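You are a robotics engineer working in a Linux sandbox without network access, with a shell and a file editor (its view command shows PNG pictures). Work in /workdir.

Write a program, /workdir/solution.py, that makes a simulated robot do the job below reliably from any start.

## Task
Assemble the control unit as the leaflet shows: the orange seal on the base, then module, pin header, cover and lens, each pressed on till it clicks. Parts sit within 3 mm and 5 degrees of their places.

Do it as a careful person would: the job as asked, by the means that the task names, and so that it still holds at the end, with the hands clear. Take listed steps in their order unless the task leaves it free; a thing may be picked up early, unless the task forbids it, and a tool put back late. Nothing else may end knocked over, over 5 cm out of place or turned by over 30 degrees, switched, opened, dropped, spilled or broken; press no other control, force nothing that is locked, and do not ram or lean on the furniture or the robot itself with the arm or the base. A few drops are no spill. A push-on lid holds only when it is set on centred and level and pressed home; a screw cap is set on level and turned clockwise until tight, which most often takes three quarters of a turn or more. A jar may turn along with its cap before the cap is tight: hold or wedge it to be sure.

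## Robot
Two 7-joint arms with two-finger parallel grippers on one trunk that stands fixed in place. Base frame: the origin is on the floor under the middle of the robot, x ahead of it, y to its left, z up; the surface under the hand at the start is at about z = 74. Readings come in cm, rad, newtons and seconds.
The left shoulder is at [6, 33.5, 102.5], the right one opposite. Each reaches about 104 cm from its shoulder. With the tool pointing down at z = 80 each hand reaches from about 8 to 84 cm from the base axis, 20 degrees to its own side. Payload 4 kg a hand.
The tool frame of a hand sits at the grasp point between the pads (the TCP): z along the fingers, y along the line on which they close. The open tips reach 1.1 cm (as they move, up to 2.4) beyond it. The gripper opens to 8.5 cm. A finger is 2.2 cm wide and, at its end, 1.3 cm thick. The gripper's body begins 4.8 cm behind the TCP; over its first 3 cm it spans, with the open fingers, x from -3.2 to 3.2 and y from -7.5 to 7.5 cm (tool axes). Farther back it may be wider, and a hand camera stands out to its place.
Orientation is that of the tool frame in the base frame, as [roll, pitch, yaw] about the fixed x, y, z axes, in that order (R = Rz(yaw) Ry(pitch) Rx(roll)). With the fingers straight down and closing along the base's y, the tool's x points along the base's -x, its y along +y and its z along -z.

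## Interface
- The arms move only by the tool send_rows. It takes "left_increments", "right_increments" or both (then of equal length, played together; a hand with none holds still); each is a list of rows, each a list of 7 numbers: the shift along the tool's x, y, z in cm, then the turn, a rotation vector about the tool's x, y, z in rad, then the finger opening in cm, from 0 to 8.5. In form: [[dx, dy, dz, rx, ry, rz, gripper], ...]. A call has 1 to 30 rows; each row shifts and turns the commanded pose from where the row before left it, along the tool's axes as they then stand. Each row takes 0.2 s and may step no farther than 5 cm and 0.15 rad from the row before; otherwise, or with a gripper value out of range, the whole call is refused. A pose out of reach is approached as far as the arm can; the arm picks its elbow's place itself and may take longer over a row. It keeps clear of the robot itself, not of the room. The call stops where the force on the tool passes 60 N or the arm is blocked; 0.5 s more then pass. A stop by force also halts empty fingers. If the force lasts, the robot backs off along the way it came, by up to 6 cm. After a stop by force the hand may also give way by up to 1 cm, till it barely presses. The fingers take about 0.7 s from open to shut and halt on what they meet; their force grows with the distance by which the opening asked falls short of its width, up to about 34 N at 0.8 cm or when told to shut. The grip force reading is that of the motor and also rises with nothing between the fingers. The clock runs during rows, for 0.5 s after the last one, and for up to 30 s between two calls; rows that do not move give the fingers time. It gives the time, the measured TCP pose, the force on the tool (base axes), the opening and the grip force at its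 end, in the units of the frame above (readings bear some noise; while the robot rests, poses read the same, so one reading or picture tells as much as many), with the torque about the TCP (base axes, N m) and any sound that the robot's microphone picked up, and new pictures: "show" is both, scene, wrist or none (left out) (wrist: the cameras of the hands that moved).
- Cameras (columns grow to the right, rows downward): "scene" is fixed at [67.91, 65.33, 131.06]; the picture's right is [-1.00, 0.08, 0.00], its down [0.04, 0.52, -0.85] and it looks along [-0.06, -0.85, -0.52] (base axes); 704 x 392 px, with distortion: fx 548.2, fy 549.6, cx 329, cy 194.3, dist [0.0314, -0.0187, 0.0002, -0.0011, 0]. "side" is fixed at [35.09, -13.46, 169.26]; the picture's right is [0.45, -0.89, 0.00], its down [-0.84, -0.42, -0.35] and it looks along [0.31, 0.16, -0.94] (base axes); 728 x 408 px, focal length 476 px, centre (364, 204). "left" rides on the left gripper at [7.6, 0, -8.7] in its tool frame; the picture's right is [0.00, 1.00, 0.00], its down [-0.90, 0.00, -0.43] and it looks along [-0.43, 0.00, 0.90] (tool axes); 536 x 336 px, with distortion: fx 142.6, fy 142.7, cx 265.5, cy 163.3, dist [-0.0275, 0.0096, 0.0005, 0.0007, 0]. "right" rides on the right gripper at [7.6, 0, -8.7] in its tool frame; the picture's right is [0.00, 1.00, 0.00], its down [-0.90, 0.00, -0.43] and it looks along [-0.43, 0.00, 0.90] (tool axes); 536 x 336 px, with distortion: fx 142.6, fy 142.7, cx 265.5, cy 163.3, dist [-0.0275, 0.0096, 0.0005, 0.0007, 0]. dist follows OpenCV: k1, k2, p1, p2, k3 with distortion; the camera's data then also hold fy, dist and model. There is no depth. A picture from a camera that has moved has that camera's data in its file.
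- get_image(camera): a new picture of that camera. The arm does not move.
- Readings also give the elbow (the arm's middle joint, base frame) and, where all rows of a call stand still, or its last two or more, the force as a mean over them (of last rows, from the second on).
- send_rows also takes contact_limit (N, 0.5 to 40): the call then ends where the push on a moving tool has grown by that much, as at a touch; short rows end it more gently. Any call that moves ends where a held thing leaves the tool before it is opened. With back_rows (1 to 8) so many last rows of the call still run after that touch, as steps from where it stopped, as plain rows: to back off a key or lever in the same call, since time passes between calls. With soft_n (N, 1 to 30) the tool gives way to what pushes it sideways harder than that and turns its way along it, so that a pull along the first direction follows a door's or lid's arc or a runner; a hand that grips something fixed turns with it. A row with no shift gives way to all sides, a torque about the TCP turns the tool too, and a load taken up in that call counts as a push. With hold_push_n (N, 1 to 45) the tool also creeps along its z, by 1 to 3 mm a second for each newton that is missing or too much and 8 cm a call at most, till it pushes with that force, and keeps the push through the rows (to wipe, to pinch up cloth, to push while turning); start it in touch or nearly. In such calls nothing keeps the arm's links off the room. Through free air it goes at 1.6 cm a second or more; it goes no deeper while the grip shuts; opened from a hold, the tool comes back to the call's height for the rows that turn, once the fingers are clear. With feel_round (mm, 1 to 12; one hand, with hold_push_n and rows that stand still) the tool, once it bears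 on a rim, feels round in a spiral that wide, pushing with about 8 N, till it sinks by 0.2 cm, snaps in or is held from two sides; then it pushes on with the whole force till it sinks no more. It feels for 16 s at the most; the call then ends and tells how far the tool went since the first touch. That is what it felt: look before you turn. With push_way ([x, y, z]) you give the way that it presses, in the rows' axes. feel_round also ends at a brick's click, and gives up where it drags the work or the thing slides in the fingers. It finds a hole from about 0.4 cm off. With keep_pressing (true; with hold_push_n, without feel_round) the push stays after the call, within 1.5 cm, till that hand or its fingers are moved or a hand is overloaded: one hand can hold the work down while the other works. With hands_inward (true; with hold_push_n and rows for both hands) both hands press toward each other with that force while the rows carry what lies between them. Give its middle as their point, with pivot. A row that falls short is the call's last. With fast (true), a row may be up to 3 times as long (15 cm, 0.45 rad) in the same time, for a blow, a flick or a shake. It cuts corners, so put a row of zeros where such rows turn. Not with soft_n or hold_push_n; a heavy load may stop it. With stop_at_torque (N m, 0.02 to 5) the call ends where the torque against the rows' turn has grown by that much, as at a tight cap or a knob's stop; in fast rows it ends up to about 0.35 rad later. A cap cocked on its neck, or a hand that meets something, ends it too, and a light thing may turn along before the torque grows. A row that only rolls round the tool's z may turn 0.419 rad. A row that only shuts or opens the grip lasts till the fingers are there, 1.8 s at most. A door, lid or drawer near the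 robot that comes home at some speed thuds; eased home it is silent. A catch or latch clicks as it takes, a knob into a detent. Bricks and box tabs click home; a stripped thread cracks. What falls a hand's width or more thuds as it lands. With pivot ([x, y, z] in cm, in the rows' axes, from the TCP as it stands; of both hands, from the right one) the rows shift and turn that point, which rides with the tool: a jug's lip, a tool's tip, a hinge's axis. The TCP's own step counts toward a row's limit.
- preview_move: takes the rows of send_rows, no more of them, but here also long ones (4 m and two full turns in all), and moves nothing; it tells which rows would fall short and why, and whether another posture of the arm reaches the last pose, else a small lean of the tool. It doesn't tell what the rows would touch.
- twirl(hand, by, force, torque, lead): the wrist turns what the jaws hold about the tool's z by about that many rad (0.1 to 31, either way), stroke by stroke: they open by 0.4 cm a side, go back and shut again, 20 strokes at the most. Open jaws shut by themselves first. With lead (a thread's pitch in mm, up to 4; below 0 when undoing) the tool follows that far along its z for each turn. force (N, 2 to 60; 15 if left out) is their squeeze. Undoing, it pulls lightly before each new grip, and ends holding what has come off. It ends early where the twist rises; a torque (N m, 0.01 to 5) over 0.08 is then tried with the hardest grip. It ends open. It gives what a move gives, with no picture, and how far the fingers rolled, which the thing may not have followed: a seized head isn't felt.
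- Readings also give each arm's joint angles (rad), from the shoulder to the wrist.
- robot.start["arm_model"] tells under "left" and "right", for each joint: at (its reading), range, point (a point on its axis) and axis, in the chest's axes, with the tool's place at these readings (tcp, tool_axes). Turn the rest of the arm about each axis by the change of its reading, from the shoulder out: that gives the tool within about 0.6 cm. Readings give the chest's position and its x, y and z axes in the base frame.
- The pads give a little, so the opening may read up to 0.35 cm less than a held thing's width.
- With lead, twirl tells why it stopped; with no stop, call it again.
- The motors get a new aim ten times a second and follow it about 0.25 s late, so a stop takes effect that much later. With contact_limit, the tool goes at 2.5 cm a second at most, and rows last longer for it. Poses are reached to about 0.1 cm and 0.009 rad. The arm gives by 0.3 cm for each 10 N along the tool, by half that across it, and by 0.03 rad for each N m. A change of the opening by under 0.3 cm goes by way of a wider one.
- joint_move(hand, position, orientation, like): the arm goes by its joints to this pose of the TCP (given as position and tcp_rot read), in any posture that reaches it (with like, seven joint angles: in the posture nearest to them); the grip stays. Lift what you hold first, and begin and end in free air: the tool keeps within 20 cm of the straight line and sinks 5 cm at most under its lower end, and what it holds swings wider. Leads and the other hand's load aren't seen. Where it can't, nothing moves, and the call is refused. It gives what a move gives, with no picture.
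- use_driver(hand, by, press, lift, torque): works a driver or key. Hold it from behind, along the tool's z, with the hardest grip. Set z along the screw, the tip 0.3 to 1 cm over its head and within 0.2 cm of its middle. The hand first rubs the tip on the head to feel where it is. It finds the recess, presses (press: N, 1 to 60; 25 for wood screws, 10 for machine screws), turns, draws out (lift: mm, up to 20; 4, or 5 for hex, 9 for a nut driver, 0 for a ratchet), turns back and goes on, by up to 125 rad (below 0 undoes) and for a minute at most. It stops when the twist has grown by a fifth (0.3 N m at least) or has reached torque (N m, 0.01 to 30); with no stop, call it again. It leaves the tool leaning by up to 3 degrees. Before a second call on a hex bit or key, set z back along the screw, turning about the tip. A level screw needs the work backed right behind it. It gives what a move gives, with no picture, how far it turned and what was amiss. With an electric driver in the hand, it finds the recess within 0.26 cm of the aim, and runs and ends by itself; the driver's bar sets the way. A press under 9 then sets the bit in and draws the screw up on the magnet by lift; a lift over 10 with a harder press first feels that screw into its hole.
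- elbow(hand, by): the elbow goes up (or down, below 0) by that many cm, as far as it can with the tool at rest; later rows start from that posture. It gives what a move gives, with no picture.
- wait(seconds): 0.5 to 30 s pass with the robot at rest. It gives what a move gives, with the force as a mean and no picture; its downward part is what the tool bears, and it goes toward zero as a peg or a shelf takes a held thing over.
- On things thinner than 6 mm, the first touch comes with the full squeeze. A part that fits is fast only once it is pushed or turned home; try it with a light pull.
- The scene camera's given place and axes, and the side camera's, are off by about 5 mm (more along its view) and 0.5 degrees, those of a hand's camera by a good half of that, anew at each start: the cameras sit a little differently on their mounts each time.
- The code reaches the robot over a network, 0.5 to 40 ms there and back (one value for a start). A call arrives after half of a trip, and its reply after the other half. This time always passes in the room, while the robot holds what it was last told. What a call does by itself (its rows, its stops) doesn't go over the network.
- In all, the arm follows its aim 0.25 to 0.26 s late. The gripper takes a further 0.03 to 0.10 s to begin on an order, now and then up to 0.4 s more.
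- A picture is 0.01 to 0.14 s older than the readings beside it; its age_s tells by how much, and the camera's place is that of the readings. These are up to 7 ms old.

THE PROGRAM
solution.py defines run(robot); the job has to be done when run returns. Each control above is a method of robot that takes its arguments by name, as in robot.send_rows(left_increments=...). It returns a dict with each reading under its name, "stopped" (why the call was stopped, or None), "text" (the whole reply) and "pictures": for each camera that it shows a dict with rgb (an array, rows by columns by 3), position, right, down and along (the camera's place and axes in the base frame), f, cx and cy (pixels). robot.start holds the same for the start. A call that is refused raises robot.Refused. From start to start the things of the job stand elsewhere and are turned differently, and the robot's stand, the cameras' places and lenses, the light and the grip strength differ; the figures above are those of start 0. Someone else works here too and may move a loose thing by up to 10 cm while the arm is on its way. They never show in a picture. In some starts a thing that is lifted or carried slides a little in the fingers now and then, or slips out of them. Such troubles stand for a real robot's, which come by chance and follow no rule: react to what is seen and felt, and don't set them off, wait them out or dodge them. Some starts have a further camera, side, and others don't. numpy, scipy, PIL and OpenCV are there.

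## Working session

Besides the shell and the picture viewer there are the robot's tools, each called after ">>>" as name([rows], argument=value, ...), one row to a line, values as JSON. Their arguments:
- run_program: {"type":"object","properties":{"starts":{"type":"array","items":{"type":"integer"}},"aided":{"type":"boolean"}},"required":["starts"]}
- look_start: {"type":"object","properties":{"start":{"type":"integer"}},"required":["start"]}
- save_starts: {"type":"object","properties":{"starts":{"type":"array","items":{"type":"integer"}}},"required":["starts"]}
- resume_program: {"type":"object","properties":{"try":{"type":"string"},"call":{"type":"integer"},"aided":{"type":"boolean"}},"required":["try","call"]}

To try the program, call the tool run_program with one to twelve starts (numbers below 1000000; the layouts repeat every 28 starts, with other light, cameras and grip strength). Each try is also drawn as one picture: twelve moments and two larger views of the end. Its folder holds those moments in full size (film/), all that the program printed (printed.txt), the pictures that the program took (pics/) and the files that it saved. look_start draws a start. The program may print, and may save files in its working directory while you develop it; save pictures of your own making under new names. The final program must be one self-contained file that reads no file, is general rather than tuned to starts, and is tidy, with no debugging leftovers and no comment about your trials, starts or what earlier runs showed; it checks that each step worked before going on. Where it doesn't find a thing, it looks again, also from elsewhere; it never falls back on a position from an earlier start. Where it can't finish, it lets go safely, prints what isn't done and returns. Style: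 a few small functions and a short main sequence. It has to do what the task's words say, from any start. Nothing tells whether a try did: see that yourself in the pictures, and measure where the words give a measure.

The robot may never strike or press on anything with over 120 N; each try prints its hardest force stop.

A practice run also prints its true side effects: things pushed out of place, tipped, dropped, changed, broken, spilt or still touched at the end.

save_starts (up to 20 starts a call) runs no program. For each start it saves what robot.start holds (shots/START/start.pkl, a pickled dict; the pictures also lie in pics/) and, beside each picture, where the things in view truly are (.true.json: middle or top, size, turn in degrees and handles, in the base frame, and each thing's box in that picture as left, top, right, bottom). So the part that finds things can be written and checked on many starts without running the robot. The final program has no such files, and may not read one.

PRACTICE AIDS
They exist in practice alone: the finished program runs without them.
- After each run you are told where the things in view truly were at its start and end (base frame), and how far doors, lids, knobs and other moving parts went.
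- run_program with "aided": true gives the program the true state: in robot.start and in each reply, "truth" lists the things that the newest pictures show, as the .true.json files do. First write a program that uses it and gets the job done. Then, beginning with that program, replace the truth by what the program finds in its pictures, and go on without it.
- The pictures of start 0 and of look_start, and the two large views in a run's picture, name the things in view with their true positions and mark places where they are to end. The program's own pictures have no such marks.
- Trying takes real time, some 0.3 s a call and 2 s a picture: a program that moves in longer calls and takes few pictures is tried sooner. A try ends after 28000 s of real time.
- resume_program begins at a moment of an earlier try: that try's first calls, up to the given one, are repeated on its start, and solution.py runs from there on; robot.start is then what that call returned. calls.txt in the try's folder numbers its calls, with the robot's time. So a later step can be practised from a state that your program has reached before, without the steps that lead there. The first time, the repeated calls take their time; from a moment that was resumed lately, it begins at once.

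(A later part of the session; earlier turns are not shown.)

View /workdir/runs/059_start7050/film.png

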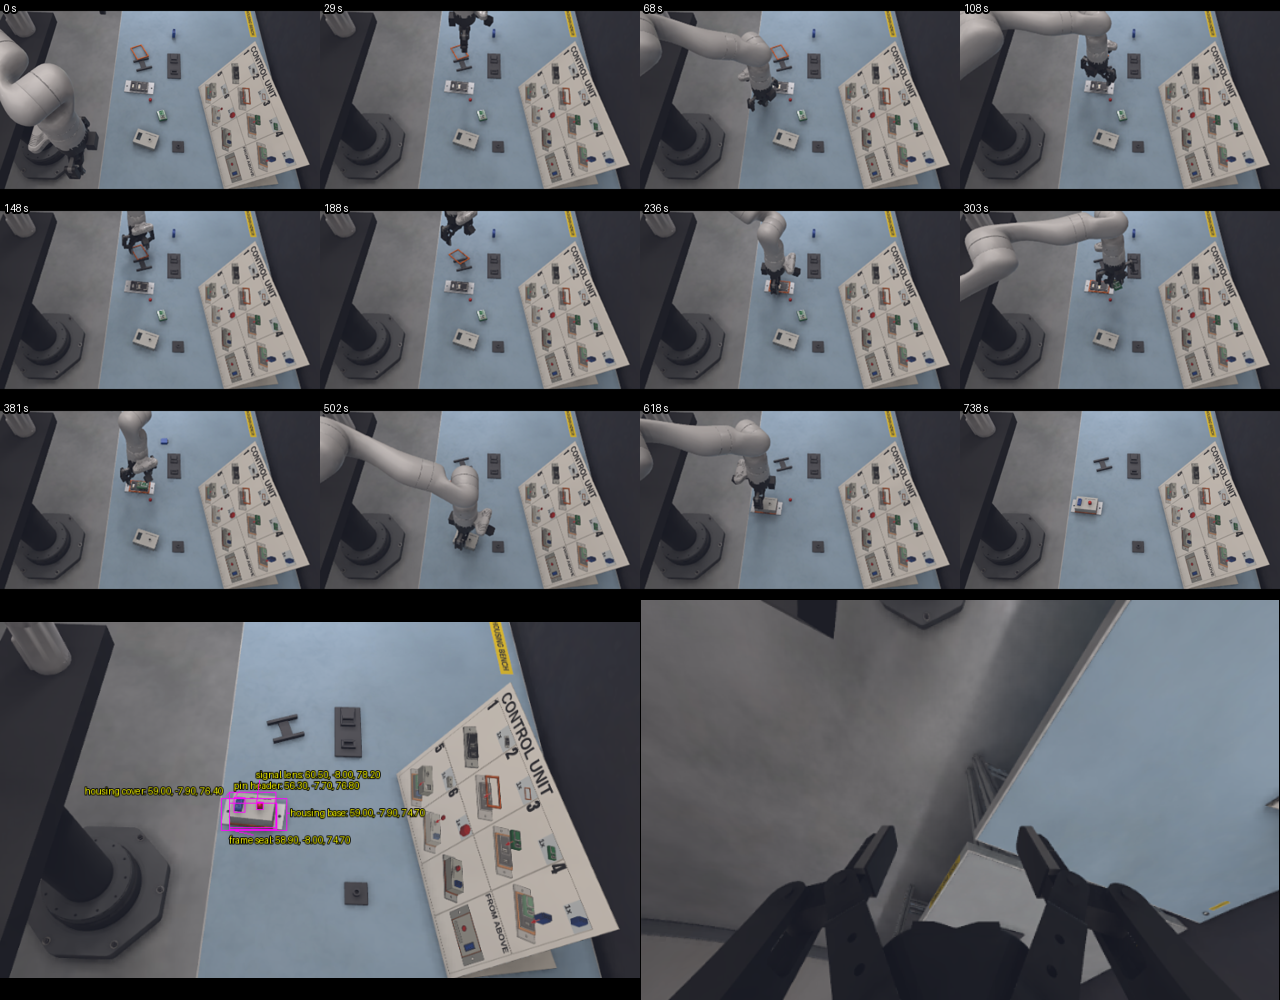

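```bash
cd /workdir && cat runs/059_start7050/printed.txt; echo; wc -l runs/059_start7050/calls.txt; sed -n 1,400p runs/059_start7050/calls.txt | cut -c1-170 | awk 'NR>150' | head -200; ls runs/059_start7050/pics | wc -l
```

```text
Trying again: the seal has slipped out of the fingers.
Trying again: the header has slipped out of the fingers.
Trying again: the base is not to be seen.
The control unit is assembled.

461 runs/059_start7050/calls.txt
151 263.9 s send_rows
152 267.3 s send_rows
153 268.0 s send_rows
154 268.0 s get_image
155 272.0 s send_rows
156 272.7 s send_rows
157 272.7 s get_image
158 276.7 s send_rows
159 277.4 s send_rows
160 277.4 s get_image
161 279.2 s preview_move
162 280.5 s send_rows
163 281.2 s send_rows
164 281.3 s get_image
165 283.2 s send_rows
166 284.4 s send_rows
167 285.1 s send_rows
168 285.8 s send_rows
169 287.8 s send_rows
170 288.5 s send_rows
171 289.2 s send_rows
172 290.1 s send_rows
173 291.7 s send_rows
174 292.4 s send_rows
175 293.1 s send_rows
176 293.9 s send_rows
177 295.4 s send_rows
178 296.7 s send_rows
179 303.3 s send_rows
180 305.6 s send_rows
181 306.4 s send_rows
182 306.4 s get_image
183 308.2 s send_rows
184 310.3 s send_rows
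185 311.2 s send_rows
186 312.1 s send_rows
187 313.3 s send_rows
188 314.4 s send_rows
189 315.5 s send_rows
190 316.9 s send_rows
191 318.0 s send_rows
192 319.9 s send_rows
193 321.4 s send_rows
194 322.9 s send_rows
195 323.9 s send_rows
196 325.6 s send_rows
197 330.1 s send_rows
198 333.8 s send_rows
199 335.3 s send_rows
200 335.3 s get_image
201 339.3 s send_rows
202 340.0 s send_rows
203 340.0 s get_image
204 344.0 s send_rows
205 344.7 s send_rows
206 344.8 s get_image
207 346.0 s preview_move
208 348.9 s send_rows
209 349.6 s send_rows
210 349.6 s get_image
211 351.5 s send_rows
212 352.5 s send_rows
213 353.2 s send_rows
214 353.9 s send_rows
215 354.6 s send_rows
216 355.4 s send_rows
217 356.1 s send_rows
218 358.1 s send_rows
219 358.8 s send_rows
220 359.5 s send_rows
221 360.2 s send_rows
222 361.0 s send_rows
223 361.7 s send_rows
224 363.0 s send_rows
225 364.6 s send_rows
226 365.9 s send_rows
227 368.4 s send_rows
228 369.7 s send_rows
229 371.2 s send_rows
230 372.2 s send_rows
231 374.1 s send_rows
232 376.0 s send_rows
233 376.7 s send_rows
234 376.7 s get_image
235 380.7 s send_rows
236 381.4 s send_rows
237 381.4 s get_image
238 385.4 s send_rows
239 386.1 s send_rows
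240 386.2 s get_image
241 393.1 s send_rows
242 393.8 s send_rows
243 393.8 s get_image
244 397.8 s send_rows
245 398.5 s send_rows
246 398.5 s get_image
247 402.5 s send_rows
248 403.2 s send_rows
249 403.2 s get_image
250 408.3 s send_rows
251 409.1 s send_rows
252 409.1 s get_image
253 413.0 s send_rows
254 413.8 s send_rows
255 413.8 s get_image
256 417.8 s send_rows
257 418.5 s send_rows
258 418.5 s get_image
259 419.8 s preview_move
260 425.9 s send_rows
261 426.7 s send_rows
262 426.7 s get_image
263 428.6 s send_rows
264 430.8 s send_rows
265 431.5 s send_rows
266 433.5 s send_rows
267 434.2 s send_rows
268 434.9 s send_rows
269 435.7 s send_rows
270 437.0 s send_rows
271 437.7 s send_rows
272 438.5 s send_rows
273 439.2 s send_rows
274 439.9 s send_rows
275 440.6 s send_rows
276 442.7 s send_rows
277 444.0 s send_rows
278 451.3 s send_rows
279 452.6 s send_rows
280 454.1 s send_rows
281 454.1 s get_image
282 456.7 s send_rows
283 458.8 s send_rows
284 459.5 s send_rows
285 460.3 s send_rows
286 461.4 s send_rows
287 462.2 s send_rows
288 462.9 s send_rows
289 463.8 s send_rows
290 465.0 s send_rows
291 466.1 s send_rows
292 467.2 s send_rows
293 468.8 s send_rows
294 469.9 s send_rows
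295 471.9 s send_rows
296 473.4 s send_rows
297 474.3 s send_rows
298 476.1 s send_rows
299 479.8 s send_rows
300 483.3 s send_rows
301 484.8 s send_rows
302 484.8 s get_image
303 488.8 s send_rows
304 489.5 s send_rows
305 489.5 s get_image
306 493.5 s send_rows
307 494.2 s send_rows
308 494.2 s get_image
309 497.2 s preview_move
310 499.3 s send_rows
311 500.1 s send_rows
312 500.1 s get_image
313 502.0 s send_rows
314 503.9 s send_rows
315 504.8 s send_rows
316 506.7 s send_rows
317 508.2 s send_rows
318 508.9 s send_rows
319 509.7 s send_rows
320 510.4 s send_rows
321 511.9 s send_rows
322 512.8 s send_rows
323 513.5 s send_rows
324 514.2 s send_rows
325 515.0 s send_rows
326 515.7 s send_rows
327 517.4 s send_rows
328 518.8 s send_rows
329 522.7 s send_rows
330 523.4 s send_rows
331 523.5 s get_image
332 527.5 s send_rows
333 528.5 s send_rows
334 529.2 s send_rows
335 529.9 s send_rows
336 530.7 s send_rows
337 531.4 s send_rows
338 532.1 s send_rows
339 533.0 s send_rows
340 534.4 s send_rows
341 535.7 s send_rows
342 536.9 s send_rows
343 538.2 s send_rows
344 539.5 s send_rows
345 540.6 s send_rows
346 541.8 s send_rows
347 543.2 s send_rows
348 544.5 s send_rows
349 545.5 s send_rows
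350 547.0 s send_rows
146
```

>>> run_program(starts=[7060,7061,7062,7063,7064,7065,7066,7067,7068,7069,7070,7071])

```text
start 7060: the program ran to its end; ended at 1465 s after 965 calls; force stops 0; side effects: none; picture: runs/060_start7060/film.png
truly, at the start (base frame, cm): housing base middle [71.0, -6.4, 74.7], turned -118.0 degrees; frame seal middle [57.7, 26.0, 74.2], turned -121.0 degrees; driver module middle [72.2, 5.0, 75.3], turned -10.0 degrees; pin header middle [58.2, -1.5, 75.8], turned 111.0 degrees; housing cover middle [54.5, -28.5, 75.5], turned -47.0 degrees; signal lens middle [57.8, -17.1, 74.8], turned -1.0 degrees; seal rest middle [56.5, 8.0, 74.5], turned -90.0 degrees; header stand middle [68.5, 9.0, 74.6], turned -90.0 degrees; lens stand middle [69.5, -29.0, 74.6], turned -90.0 degrees
truly, at the end (base frame, cm): housing base middle [70.6, -6.5, 74.7], turned -119.0 degrees; frame seal middle [70.7, -6.5, 74.7], turned 61.0 degrees; driver module middle [71.2, -5.4, 76.0], turned -119.0 degrees; pin header middle [69.3, -8.9, 76.8], turned -117.0 degrees; housing cover middle [70.6, -6.5, 76.4], turned -118.0 degrees; signal lens middle [71.3, -5.2, 78.2], turned -133.0 degrees; lens stand middle [69.5, -29.0, 74.6], turned -90.0 degrees
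Trying again: the seal has slipped out of the fingers.
Trying again: the fingers missed the seal.
Trying again: the seal has slipped out of the fingers.
Trying again: the header has slipped out of the fingers.
Trying again: the header has slipped out of the fingers.
Trying again: the lens has slipped out of the fingers.
The control unit is assembled.

start 7061: the program ran to its end; ended at 539 s after 349 calls; force stops 0; side effects: none; picture: runs/060_start7061/film.png
truly, at the start (base frame, cm): housing base middle [49.5, -6.7, 74.7], turned -93.0 degrees; frame seal middle [65.2, 20.4, 74.9], turned 131.0 degrees; driver module middle [64.3, -0.2, 74.8], turned 85.0 degrees; pin header middle [73.3, -5.3, 75.8], turned 83.0 degrees; housing cover middle [55.4, -29.9, 75.5], turned -94.0 degrees; signal lens middle [59.7, -1.7, 74.8], turned 159.0 degrees; seal rest middle [56.5, 18.0, 74.5], turned -90.0 degrees; header stand middle [71.0, 16.5, 74.6], turned -81.0 degrees; control unit leaflet middle [90.2, -4.1, 87.3], turned -94.0 degrees
truly, at the end (base frame, cm): housing base middle [49.7, -6.3, 74.7], turned -92.0 degrees; frame seal middle [49.7, -6.2, 74.7], turned 88.0 degrees; driver module middle [49.8, -5.1, 76.0], turned -91.0 degrees; pin header middle [49.7, -9.0, 76.8], turned -93.0 degrees; housing cover middle [49.7, -6.3, 76.4], turned -93.0 degrees; signal lens middle [49.8, -4.8, 78.2], turned 57.0 degrees; seal rest middle [56.5, 18.0, 74.5], turned -90.0 degrees
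The control unit is assembled.

start 7062: the program ran to its end; ended at 487 s after 319 calls; force stops 0; side effects: none; picture: runs/060_start7062/film.png
truly, at the start (base frame, cm): housing base middle [57.9, -5.2, 74.7], turned 177.0 degrees; frame seal middle [58.7, 23.6, 74.2], turned 163.0 degrees; driver module middle [49.3, 11.3, 74.8], turned 91.0 degrees; pin header middle [67.7, -13.2, 75.8], turned -87.0 degrees; housing cover middle [75.3, -4.2, 75.5], turned -133.0 degrees; signal lens middle [54.0, -16.3, 74.8], turned -62.0 degrees; seal rest middle [56.5, 13.0, 74.5], turned -90.0 degrees; header stand middle [68.5, 14.0, 74.6], turned -90.0 degrees; lens stand middle [69.5, -24.0, 74.6], turned -90.0 degrees
truly, at the end (base frame, cm): housing base middle [58.0, -4.5, 74.7], turned 177.0 degrees; frame seal middle [58.0, -4.6, 74.7], turned -3.0 degrees; driver module middle [59.1, -4.6, 76.0], turned 177.0 degrees; pin header middle [55.3, -4.4, 76.8], turned -4.0 degrees; housing cover middle [58.0, -4.5, 76.4], turned 177.0 degrees; signal lens middle [59.4, -4.6, 78.2], turned 97.0 degrees
The control unit is assembled.

start 7063: the program ran to its end; ended at 626 s after 399 calls; force stops 0; side effects: none; picture: runs/060_start7063/film.png
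truly, at the start (base frame, cm): housing base middle [54.6, 8.3, 74.7], turned -11.0 degrees; frame seal middle [69.1, 2.8, 74.2], turned -127.0 degrees; driver module middle [49.3, 18.9, 74.8], turned -135.0 degrees; pin header middle [61.4, -6.9, 75.8], turned 123.0 degrees; housing cover middle [51.4, -18.8, 75.5], turned 37.0 degrees; signal lens middle [59.6, -1.1, 74.8], turned 87.0 degrees; seal rest middle [56.5, 18.0, 74.5], turned -90.0 degrees; header stand middle [68.5, 19.0, 74.6], turned -90.0 degrees; lens stand middle [69.5, -19.0, 74.6], turned -90.0 degrees; control unit leaflet middle [88.9, 6.2, 87.3], turned -87.0 degrees
truly, at the end (base frame, cm): housing base middle [54.8, 7.9, 74.7], turned -11.0 degrees; frame seal middle [54.8, 7.9, 74.7], turned 169.0 degrees; driver module middle [53.6, 8.1, 76.0], turned -11.0 degrees; pin header middle [57.4, 7.4, 76.8], turned 169.0 degrees; housing cover middle [54.8, 7.9, 76.4], turned -10.0 degrees; signal lens middle [53.3, 8.2, 78.2], turned 64.0 degrees; seal rest middle [56.5, 18.0, 74.5], turned -90.0 degrees
Trying again: the fingers missed the seal.
The control unit is assembled.

start 7064: the program ran to its end; ended at 531 s after 342 calls; force stops 0; side effects: none; picture: runs/060_start7064/film.png
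truly, at the start (base frame, cm): housing base middle [58.6, -24.5, 74.7], turned 10.0 degrees; frame seal middle [60.3, 13.6, 75.1], turned -36.0 degrees; driver module middle [61.3, 28.8, 74.8], turned -139.0 degrees; pin header middle [60.9, -7.8, 75.8], turned -112.0 degrees; housing cover middle [67.5, -5.4, 75.5], turned -99.0 degrees; signal lens middle [74.2, -3.9, 74.8], turned 152.0 degrees; seal rest middle [56.6, 14.5, 74.5], turned -92.0 degrees; header stand middle [73.5, 14.0, 74.6], turned -90.0 degrees; lens stand middle [74.5, -24.0, 74.6], turned -90.0 degrees
truly, at the end (base frame, cm): housing base middle [58.0, -24.6, 74.7], turned 10.0 degrees; frame seal middle [58.0, -24.7, 74.7], turned 10.0 degrees; driver module middle [56.9, -24.8, 76.0], turned 10.0 degrees; pin header middle [60.7, -24.2, 76.8], turned -170.0 degrees; housing cover middle [58.0, -24.6, 76.4], turned 10.0 degrees; signal lens middle [56.6, -24.9, 78.2], turned -2.0 degrees
The control unit is assembled.

start 7065: the program ran to its end; ended at 1250 s after 816 calls; force stops 0; side effects: none; picture: runs/060_start7065/film.png
truly, at the start (base frame, cm): housing base middle [52.9, 10.5, 74.7], turned -59.0 degrees; frame seal middle [53.1, 24.8, 74.2], turned -81.0 degrees; driver module middle [64.6, 7.3, 74.8], turned 107.0 degrees; pin header middle [73.0, 40.8, 75.8], turned 112.0 degrees; housing cover middle [77.9, 1.8, 75.5], turned 17.0 degrees; signal lens middle [56.7, -3.8, 74.8], turned -3.0 degrees; seal rest middle [61.5, 28.0, 74.5], turned -90.0 degrees; header stand middle [73.5, 29.0, 74.6], turned -90.0 degrees; lens stand middle [74.5, -9.0, 74.6], turned -90.0 degrees
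truly, at the end (base frame, cm): housing base middle [53.2, 10.4, 74.7], turned -58.0 degrees; frame seal middle [53.3, 10.4, 74.7], turned -58.0 degrees; driver module middle [52.6, 11.5, 76.0], turned -58.0 degrees; pin header middle [54.7, 8.2, 76.8], turned -58.0 degrees; housing cover middle [53.2, 10.4, 76.4], turned -58.0 degrees; signal lens middle [52.5, 11.7, 78.2], turned 171.0 degrees; seal rest middle [61.5, 28.0, 74.5], turned -90.0 degrees; brass stem middle [73.5, -80.5, 77.3], turned -90.0 degrees; header stand middle [73.5, 29.0, 74.6], turned -90.0 degrees
Trying again: the fingers missed the seal.
Trying again: the header has slipped out of the fingers.
Trying again: the lens has slipped out of the fingers.
Trying again: the lens has slipped out of the fingers.
The control unit is assembled.

start 7066: the program ran to its end; ended at 465 s after 328 calls; force stops 0; side effects: none; picture: runs/060_start7066/film.png
truly, at the start (base frame, cm): housing base middle [66.5, -1.0, 74.7], turned 166.0 degrees; frame seal middle [53.0, -8.9, 74.2], turned -48.0 degrees; driver module middle [61.7, 28.5, 74.8], turned -174.0 degrees; pin header middle [58.9, 21.3, 75.8], turned 171.0 degrees; housing cover middle [55.8, -24.2, 75.5], turned 168.0 degrees; signal lens middle [61.8, -35.7, 74.8], turned 137.0 degrees; seal rest middle [56.5, 13.0, 74.5], turned -90.0 degrees; lens stand middle [69.5, -24.0, 74.6], turned -90.0 degrees; header stand middle [68.5, 14.0, 74.6], turned -90.0 degrees
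truly, at the end (base frame, cm): housing base middle [66.5, -0.9, 74.7], turned 167.0 degrees; frame seal middle [66.5, -0.8, 74.7], turned -13.0 degrees; driver module middle [67.7, -1.2, 76.0], turned 167.0 degrees; pin header middle [63.9, -0.3, 76.8], turned 167.0 degrees; housing cover middle [66.5, -0.9, 76.4], turned 167.0 degrees; signal lens middle [67.9, -1.2, 78.2], turned -70.0 degrees
The control unit is assembled.

start 7067: the program ran to its end; ended at 482 s after 319 calls; force stops 0; side effects: none; picture: runs/060_start7067/film.png
truly, at the start (base frame, cm): housing base middle [61.0, 3.6, 74.7], turned -174.0 degrees; frame seal middle [47.7, 7.1, 74.2], turned 118.0 degrees; driver module middle [46.8, 29.6, 74.8], turned -44.0 degrees; pin header middle [69.2, 39.6, 75.8], turned -53.0 degrees; housing cover middle [59.3, -7.0, 75.5], turned 95.0 degrees; signal lens middle [64.1, 15.5, 74.8], turned -63.0 degrees; lens stand middle [69.5, -9.0, 74.6], turned -90.0 degrees; seal rest middle [56.5, 28.0, 74.5], turned -90.0 degrees; header stand middle [68.5, 29.0, 74.6], turned -90.0 degrees; control unit leaflet middle [88.5, 13.0, 87.3], turned -84.0 degrees
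truly, at the end (base frame, cm): housing base middle [60.5, 3.7, 74.7], turned -175.0 degrees; frame seal middle [60.5, 3.7, 74.7], turned 5.0 degrees; driver module middle [61.7, 3.8, 76.0], turned -175.0 degrees; pin header middle [57.8, 3.4, 76.8], turned 6.0 degrees; housing cover middle [60.5, 3.7, 76.4], turned -175.0 degrees; signal lens middle [62.0, 3.8, 78.2], turned 125.0 degrees; seal rest middle [56.5, 28.0, 74.5], turned -90.0 degrees; brass stem middle [68.5, -80.5, 77.3], turned -90.0 degrees; header stand middle [68.5, 29.0, 74.6], turned -90.0 degrees; brass stem middle [68.5, -85.5, 77.3], turned -90.0 degrees; stem stand middle [65.5, -88.0, 74.9], turned -90.0 degrees
The control unit is assembled.

start 7068: the program ran to its end; ended at 513 s after 330 calls; force stops 0; side effects: none; picture: runs/060_start7068/film.png
truly, at the start (base frame, cm): housing base middle [65.7, -7.7, 74.7], turned 5.0 degrees; frame seal middle [62.3, -17.2, 74.2], turned -157.0 degrees; driver module middle [72.1, 12.0, 75.4], turned 32.0 degrees; pin header middle [76.2, 0.1, 75.8], turned -173.0 degrees; housing cover middle [51.0, -2.4, 75.5], turned -140.0 degrees; signal lens middle [62.7, -34.9, 74.8], turned -161.0 degrees; seal rest middle [56.5, 8.0, 74.5], turned -90.0 degrees; header stand middle [68.9, 12.3, 74.6], turned -109.0 degrees; lens stand middle [69.5, -29.0, 74.6], turned -90.0 degrees
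truly, at the end (base frame, cm): housing base middle [65.7, -7.8, 74.7], turned 5.0 degrees; frame seal middle [65.7, -7.7, 74.7], turned -175.0 degrees; driver module middle [64.5, -7.9, 76.0], turned 5.0 degrees; pin header middle [68.4, -7.6, 76.8], turned -176.0 degrees; housing cover middle [65.7, -7.8, 76.4], turned 5.0 degrees; signal lens middle [64.2, -7.9, 78.2], turned -173.0 degrees; lens stand middle [69.5, -29.0, 74.6], turned -90.0 degrees
The control unit is assembled.

start 7069: the program ran to its end; ended at 492 s after 339 calls; force stops 0; side effects: none; picture: runs/060_start7069/film.png
truly, at the start (base frame, cm): housing base middle [57.6, -7.2, 74.7], turned 12.0 degrees; frame seal middle [52.7, -21.2, 74.2], turned 76.0 degrees; driver module middle [70.3, 23.1, 74.8], turned -179.0 degrees; pin header middle [70.0, 1.6, 74.7], turned 93.0 degrees; housing cover middle [60.5, -34.7, 75.5], turned -140.0 degrees; signal lens middle [50.8, 5.8, 74.8], turned -143.0 degrees; seal rest middle [51.5, 13.0, 74.5], turned -90.0 degrees; lens stand middle [64.5, -24.0, 74.6], turned -90.0 degrees; header stand middle [68.3, 11.2, 74.6], turned -84.0 degrees
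truly, at the end (base frame, cm): housing base middle [57.6, -7.4, 74.7], turned 12.0 degrees; frame seal middle [57.7, -7.4, 74.7], turned 12.0 degrees; driver module middle [56.4, -7.7, 76.0], turned 12.0 degrees; pin header middle [60.3, -6.9, 76.8], turned -169.0 degrees; housing cover middle [57.6, -7.4, 76.4], turned 11.0 degrees; signal lens middle [56.1, -7.7, 78.2], turned -152.0 degrees; lens stand middle [64.5, -24.0, 74.6], turned -90.0 degrees
The control unit is assembled.

start 7070: the program ran to its end; ended at 473 s after 326 calls; force stops 0; side effects: none; picture: runs/060_start7070/film.png
truly, at the start (base frame, cm): housing base middle [63.0, -12.4, 74.7], turned 151.0 degrees; frame seal middle [60.5, 22.9, 74.2], turned -171.0 degrees; driver module middle [74.3, -13.9, 74.8], turned -116.0 degrees; pin header middle [48.4, -0.1, 75.8], turned -25.0 degrees; housing cover middle [58.1, -32.2, 75.5], turned -143.0 degrees; signal lens middle [57.5, -25.1, 74.8], turned 19.0 degrees; seal rest middle [56.5, 13.0, 74.5], turned -90.0 degrees; lens stand middle [69.5, -24.0, 74.6], turned -90.0 degrees; header stand middle [68.5, 14.0, 74.6], turned -90.0 degrees
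truly, at the end (base frame, cm): housing base middle [62.8, -12.3, 74.7], turned 152.0 degrees; frame seal middle [62.8, -12.3, 74.7], turned 152.0 degrees; driver module middle [63.9, -12.9, 76.0], turned 152.0 degrees; pin header middle [60.4, -11.1, 76.8], turned -28.0 degrees; housing cover middle [62.8, -12.3, 76.4], turned 152.0 degrees; signal lens middle [64.1, -13.1, 78.2], turned 158.0 degrees
The control unit is assembled.

start 7071: the program ran to its end; ended at 643 s after 429 calls; force stops 0; side effects: none; picture: runs/060_start7071/film.png
truly, at the start (base frame, cm): housing base middle [57.3, -5.2, 74.7], turned 135.0 degrees; frame seal middle [48.6, 18.2, 74.2], turned -151.0 degrees; driver module middle [69.7, 19.8, 75.3], turned -13.0 degrees; pin header middle [60.2, 30.6, 75.8], turned -127.0 degrees; housing cover middle [60.5, 10.9, 75.5], turned -123.0 degrees; signal lens middle [57.3, -15.2, 74.8], turned 164.0 degrees; seal rest middle [56.5, 23.0, 74.5], turned -90.0 degrees; header stand middle [72.7, 19.3, 74.6], turned -95.0 degrees; lens stand middle [69.5, -14.0, 74.6], turned -90.0 degrees
truly, at the end (base frame, cm): housing base middle [57.2, -5.3, 74.7], turned 135.0 degrees; frame seal middle [57.2, -5.3, 74.7], turned 135.0 degrees; driver module middle [58.1, -6.2, 76.0], turned 135.0 degrees; pin header middle [55.3, -3.4, 76.8], turned 135.0 degrees; housing cover middle [57.2, -5.3, 76.4], turned 135.0 degrees; signal lens middle [58.3, -6.4, 78.2], turned -63.0 degrees; seal rest middle [56.5, 23.0, 74.5], turned -90.0 degrees; brass stem middle [68.5, -85.5, 77.3], turned -90.0 degrees
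Trying again: the seal has slipped out of the fingers.
Trying again: the fingers missed the seal.
The control unit is assembled.
```

```bash
cd /workdir && cat > /tmp/meas.py <<'E'
import numpy as np
R={
7060:[(70.6,-6.5,74.7,-119),(70.7,-6.5,74.7,61),(71.2,-5.4,76.0,-119),(69.3,-8.9,76.8,-117),(70.6,-6.5,76.4,-118),(71.3,-5.2,78.2,0)],
7061:[(49.7,-6.3,74.7,-92),(49.7,-6.2,74.7,88),(49.8,-5.1,76.0,-91),(49.7,-9.0,76.8,-93),(49.7,-6.3,76.4,-93),(49.8,-4.8,78.2,0)],
7062:[(58.0,-4.5,74.7,177),(58.0,-4.6,74.7,-3),(59.1,-4.6,76.0,177),(55.3,-4.4,76.8,-4),(58.0,-4.5,76.4,177),(59.4,-4.6,78.2,0)],
7063:[(54.8,7.9,74.7,-11),(54.8,7.9,74.7,169),(53.6,8.1,76.0,-11),(57.4,7.4,76.8,169),(54.8,7.9,76.4,-10),(53.3,8.2,78.2,0)],
7064:[(58.0,-24.6,74.7,10),(58.0,-24.7,74.7,10),(56.9,-24.8,76.0,10),(60.7,-24.2,76.8,-170),(58.0,-24.6,76.4,10),(56.6,-24.9,78.2,0)],
7065:[(53.2,10.4,74.7,-58),(53.3,10.4,74.7,-58),(52.6,11.5,76.0,-58),(54.7,8.2,76.8,-58),(53.2,10.4,76.4,-58),(52.5,11.7,78.2,0)],
7066:[(66.5,-0.9,74.7,167),(66.5,-0.8,74.7,-13),(67.7,-1.2,76.0,167),(63.9,-0.3,76.8,167),(66.5,-0.9,76.4,167),(67.9,-1.2,78.2,0)],
7067:[(60.5,3.7,74.7,-175),(60.5,3.7,74.7,5),(61.7,3.8,76.0,-175),(57.8,3.4,76.8,6),(60.5,3.7,76.4,-175),(62.0,3.8,78.2,0)],
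7068:[(65.7,-7.8,74.7,5),(65.7,-7.7,74.7,-175),(64.5,-7.9,76.0,5),(68.4,-7.6,76.8,-176),(65.7,-7.8,76.4,5),(64.2,-7.9,78.2,0)],
7069:[(57.6,-7.4,74.7,12),(57.7,-7.4,74.7,12),(56.4,-7.7,76.0,12),(60.3,-6.9,76.8,-169),(57.6,-7.4,76.4,11),(56.1,-7.7,78.2,0)],
7070:[(62.8,-12.3,74.7,152),(62.8,-12.3,74.7,152),(63.9,-12.9,76.0,152),(60.4,-11.1,76.8,-28),(62.8,-12.3,76.4,152),(64.1,-13.1,78.2,0)],
7071:[(57.2,-5.3,74.7,135),(57.2,-5.3,74.7,135),(58.1,-6.2,76.0,135),(55.3,-3.4,76.8,135),(57.2,-5.3,76.4,135),(58.3,-6.4,78.2,0)],
}
seat=[(0,0,0),(-1.2,0,1.3),(2.7,0,2.1),(0,0,1.7),(-1.5,0,3.5)]
for s,v in R.items():
    b=v[0];a=np.radians(b[3]);M=np.array([[np.cos(a),np.sin(a),0],[-np.sin(a),np.cos(a),0],[0,0,1]])
    out=[]
    for i,(p,q) in enumerate(zip(v[1:],seat)):
        d=M@(np.array(p[:3])-b[:3])-q
        per=180 if i in(0,2) else 360
        ang=0 if i==4 else (p[3]-b[3]+per/2)%per-per/2
        out.append("%.1fmm/%+d"%(10*np.linalg.norm(d),ang))
    print(s,*out)
E
python3 /tmp/meas.py; cat runs/059_start7051/printed.txt runs/059_start7057/printed.txt
```

```text
7060 1.0mm/+0 0.5mm/+0 0.4mm/+2 0.0mm/+1 0.3mm/+0
7061 1.0mm/+0 0.6mm/+1 0.9mm/-1 0.0mm/-1 0.5mm/+0
7062 1.0mm/+0 1.1mm/+0 0.4mm/-1 0.0mm/+0 1.0mm/+0
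7063 0.0mm/+0 0.4mm/+0 0.5mm/+0 0.0mm/+1 0.3mm/+0
7064 1.0mm/+0 0.8mm/+0 0.8mm/+0 0.0mm/+0 0.9mm/+0
7065 1.0mm/+0 0.9mm/+0 1.1mm/+0 0.0mm/+0 1.0mm/+0
7066 1.0mm/+0 0.4mm/+0 0.3mm/+0 0.0mm/+0 0.7mm/+0
7067 0.0mm/+0 0.1mm/+0 0.7mm/+1 0.0mm/+0 0.3mm/+0
7068 1.0mm/+0 0.1mm/+0 0.4mm/-1 0.0mm/+0 0.3mm/+0
7069 1.0mm/+0 0.6mm/+0 0.9mm/-1 0.0mm/-1 0.3mm/+0
7070 0.0mm/+0 0.5mm/+0 0.7mm/+0 0.0mm/+0 1.0mm/+0
7071 0.0mm/+0 0.7mm/+0 0.1mm/+0 0.0mm/+0 0.6mm/+0
The control unit is assembled.
The control unit is assembled.
```

View /workdir/runs/059_start7051/film.png

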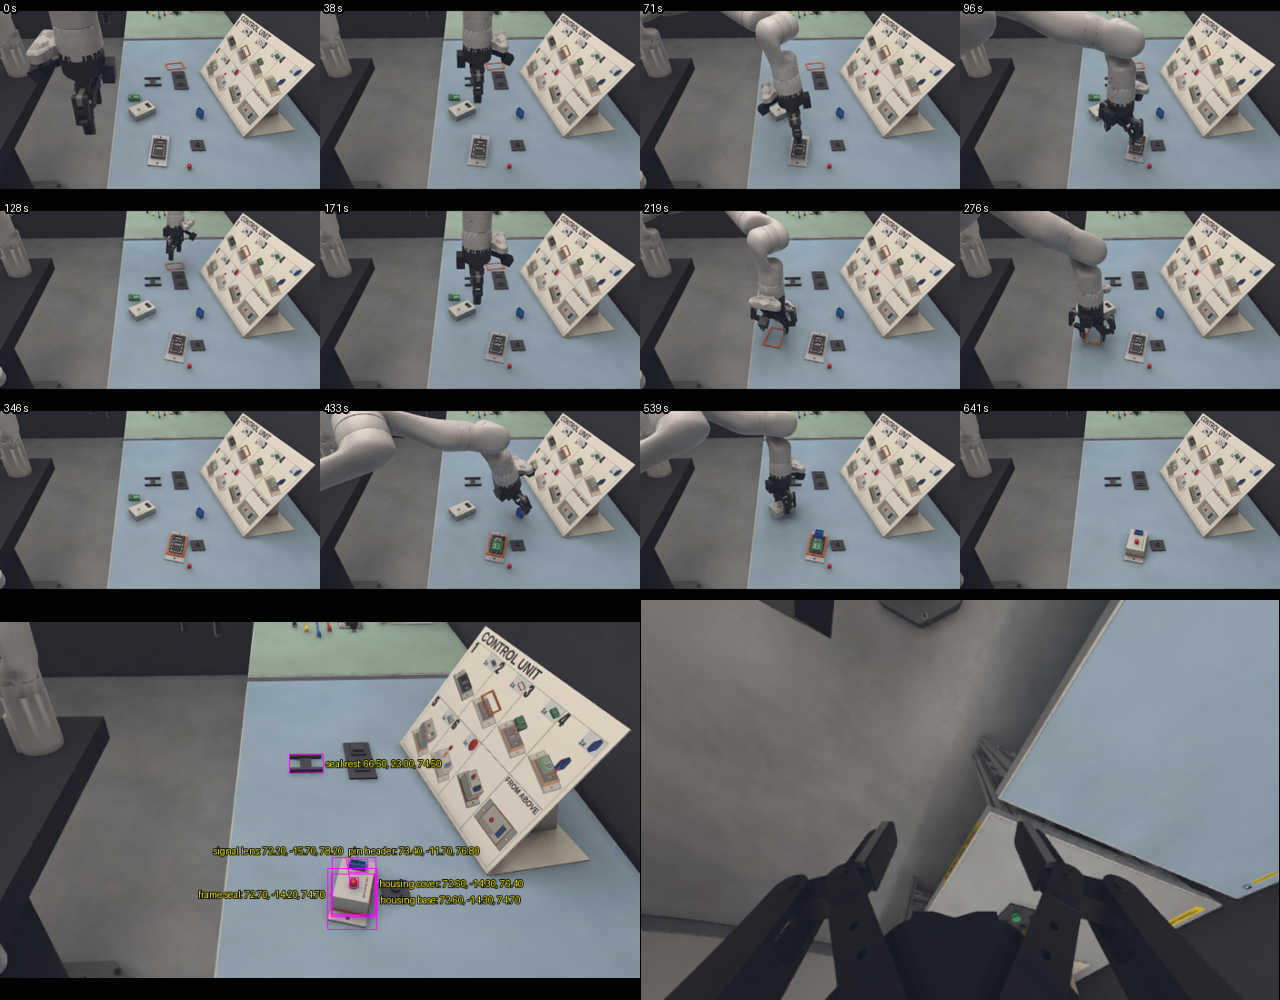

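View /workdir/runs/059_start7057/film.png

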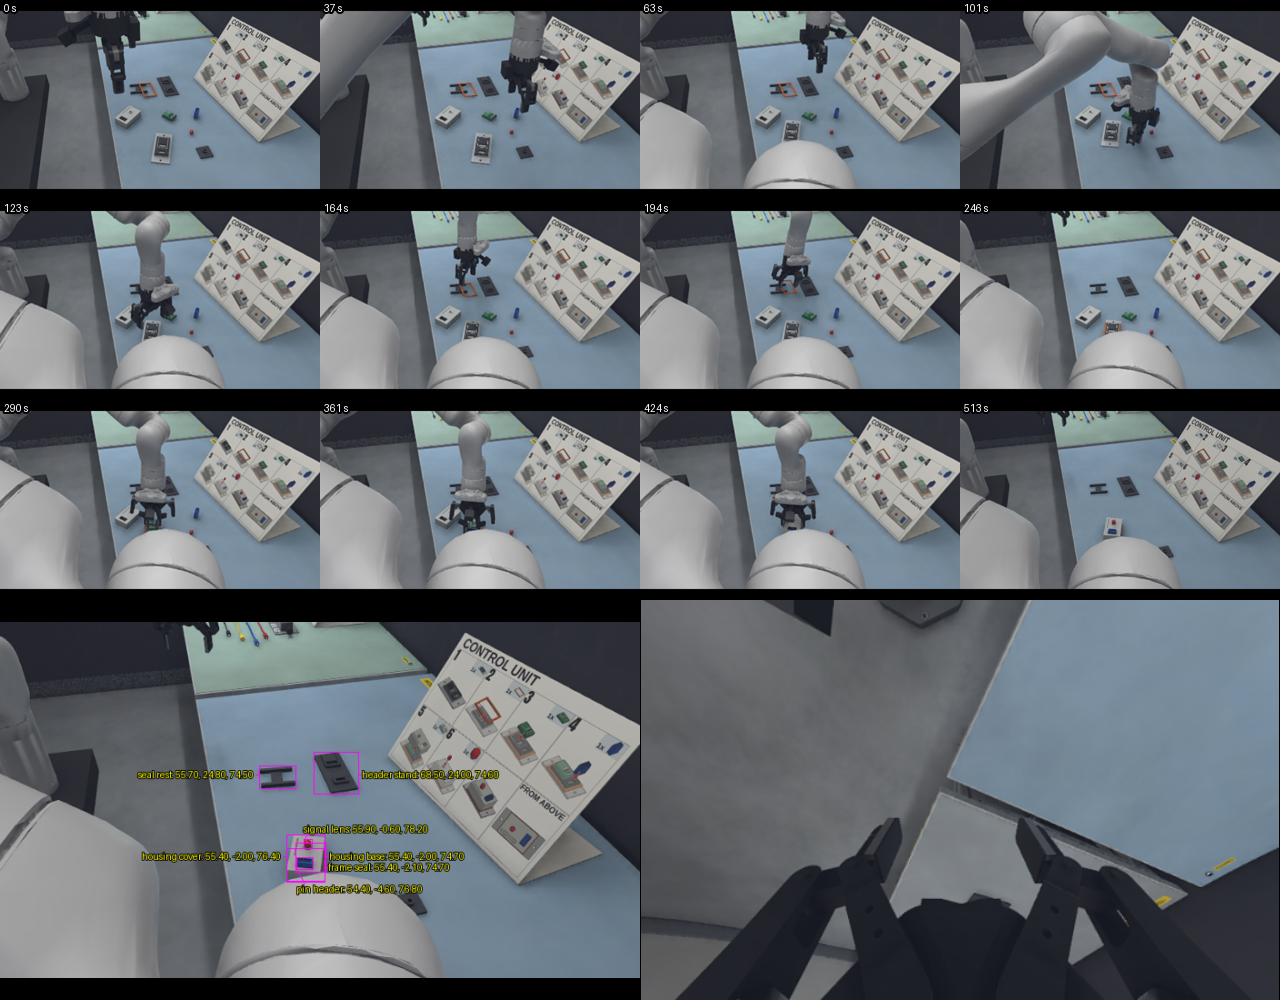

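View /workdir/runs/060_start7060/film.png

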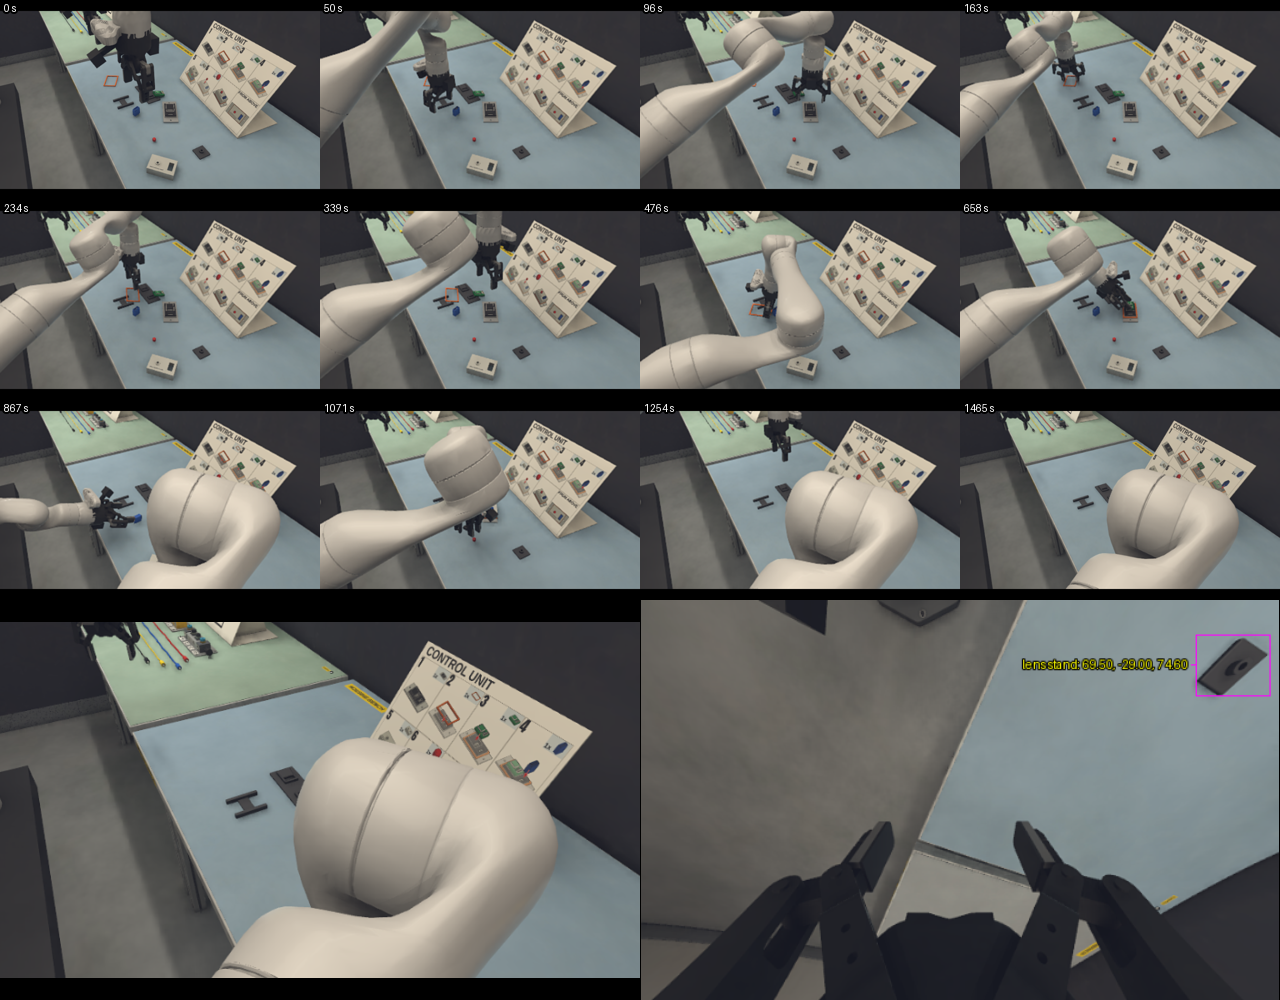

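```bash
cd /workdir && ls runs/059_start7051/pics | head -40 | tr '\n' ' '; echo; f=$(ls runs/059_start7051/pics/*.json | sed -n 8p); cat $f; echo; awk '$2<=100' runs/059_start7051/calls.txt | tr '\n' ';'; echo; grep -n "^def \|^class " solution.py | tr '\n' ' '
```

```text
000_left.json 000_left.png 000_right.json 000_right.png 000_scene.json 000_scene.png 000_side.json 000_side.png 002_left.json 002_left.png 004_right.json 004_right.png 010_left.json 010_left.png 014_left.json 014_left.png 017_left.json 017_left.png 022_right.json 022_right.png 026_right.json 026_right.png 029_right.json 029_right.png 034_right.json 034_right.png 046_left.json 046_left.png 050_left.json 050_left.png 054_left.json 054_left.png 059_right.json 059_right.png 063_right.json 063_right.png 067_right.json 067_right.png 070_right.json 070_right.png 
{"position": [73.84, 9.97, 102.53], "right": [-0.0006, -1.0, -0.0004], "down": [-0.9023, 0.0004, 0.4311], "along": [-0.4311, 0.0006, -0.9023], "f": 142.6, "cx": 265.5, "cy": 163.3, "fy": 142.7, "dist": [-0.0275, 0.0096, 0.0005, 0.0007, 0], "model": "radial", "age_s": 0.038}
1 0.8 s send_rows;2 0.8 s get_image;3 1.5 s send_rows;4 1.5 s get_image;5 4.5 s send_rows;6 7.4 s send_rows;7 10.7 s send_rows;8 12.2 s send_rows;9 12.2 s get_image;10 17.9 s send_rows;11 18.7 s send_rows;12 18.7 s get_image;13 21.8 s send_rows;14 22.6 s send_rows;15 22.6 s get_image;16 29.2 s send_rows;17 31.8 s send_rows;18 32.5 s send_rows;19 32.5 s get_image;20 38.5 s send_rows;21 39.2 s send_rows;22 39.2 s get_image;23 42.4 s send_rows;24 43.1 s send_rows;25 43.1 s get_image;26 49.7 s send_rows;27 50.9 s send_rows;28 51.6 s send_rows;29 51.6 s get_image;30 53.8 s send_rows;31 55.5 s send_rows;32 59.0 s send_rows;33 60.1 s send_rows;34 62.2 s send_rows;35 65.7 s send_rows;36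 70.7 s send_rows;37 72.2 s send_rows;38 72.2 s get_image;39 76.2 s send_rows;40 76.9 s send_rows;41 76.9 s get_image;42 80.9 s send_rows;43 81.6 s send_rows;44 81.6 s get_image;45 88.5 s send_rows;46 91.4 s send_rows;47 92.2 s send_rows;48 92.2 s get_image;49 96.1 s send_rows;50 96.8 s send_rows;51 96.9 s get_image;
24:def pose(shift=(0, 0, 0), turn=(0, 0, 0)): 32:def apply(matrix, points): 37:def between(start, goal): 43:def distance(start, goal): 47:def excess(value, limit): 51:def raised(matrix, by): 55:def tool_pose(point, heading, lean=(0, 0, 0)): 60:def heading_of(tool): 64:def lean_of(tool): 81:def fingertip(opening): 86:def hand_outline(closed, opened): 98:class Setback(Exception): 102:class Lost(Exception): 106:class Hand: 242:def box(x0, x1, y1, y0=None): 247:def disc(x, radius): 252:def solid(colour, z0, z1, outline, holes=(), top=None): 269:def marking(colour, z, outline, holes=()): 274:def shifted(model, shift): 279:def corners(model): 308:class Grip: 324:class Part: 374:def blur(image, sigma): 378:def classify(rgb): 388:class View: 413:def behind_gripper(view): 422:def hand_view(hand): 446:def top_view(views, height): 455:def cells(points): 461:def distance_to(mask): 465:def beyond_bench(bare): 471:class Patch: 584:def adjoint(matrix): 591:class Belief: 598:def refine(belief, views, place, blurs, calibrate=False): 621:def best_fit(beliefs, views, calibrate=False): 636:def search(model, views, places, shifts): 645:def middle_of(model, place): 650:def turned(model, place, turn): 656:def resting(model, point, turn, headings=np.radians(np.arange(0, 360, 15))): 675:class Bench: 722:def travel(bench, hand, goal): 746:def call_up(bench, hand): 753:def look(bench, hand, tool): 759:def exposure(hand): 765:def try_cameras(bench): 771:def survey(bench): 783:def free_spots(bench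, radius): 792:def feel_height(bench): 812:def spot(bench, model, views, wrong): 823:def lay(bench, part, place): 833:def as_usual(part, model, views, point): 847:def as_fallen(part, views, point): 862:def measure(bench, part, models, views, point, calibrate): 872:def look_round(bench, hand, point, attempt=0, back=6.5): 878:def glance(bench, hand, point, attempt): 888:def locate(bench, part, models, hand=None, calibrate=False): 911:def locate_unit(bench, hand=None, maybe=(), calibrate=False): 928:class Plan: 940:def lowest_tip(grip, lean, along): 949:def holds(grip, direct): 969:def unit_height(bench, points): 983:def hindrance(bench, points, views): 996:def pose_costs(bench, hand, grip, tools, views): 1005:def best_picks(bench, hand, part, grip, tools, place, views, sways, tried): 1017:def plans(bench, part, place, views, goals, direct, tried): 1034:def rests(bench, part): 1043:def choose(bench, part, place, views, tried): 1063:def shoves(bench, hand, part, place, views): 1087:def reach_down(hand, grasp, opening): 1098:def look_again(bench, plan, views): 1110:def take(bench, plan, views): 1133:def push(hand, goal, force): 1146:def circle_down(hand, goal): 1154:def sink(hand, part, goal, near): 1170:def tries(part): 1177:def insert(bench, hand): 1194:def set_down(bench, hand): 1202:def let_go(bench, hand): 1215:def put_away(bench, hand): 1227:def shove(bench, part, place, views): 1245:def misfit(bench, part): 1254:def press(bench, part): 1270:def clicked(bench, parts): 1275:def is_home(bench, part): 1291:def take_stock(bench): 1300:def bring(bench, part, tried): 1313:def assemble(bench): 1329:def run(robot): 
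```

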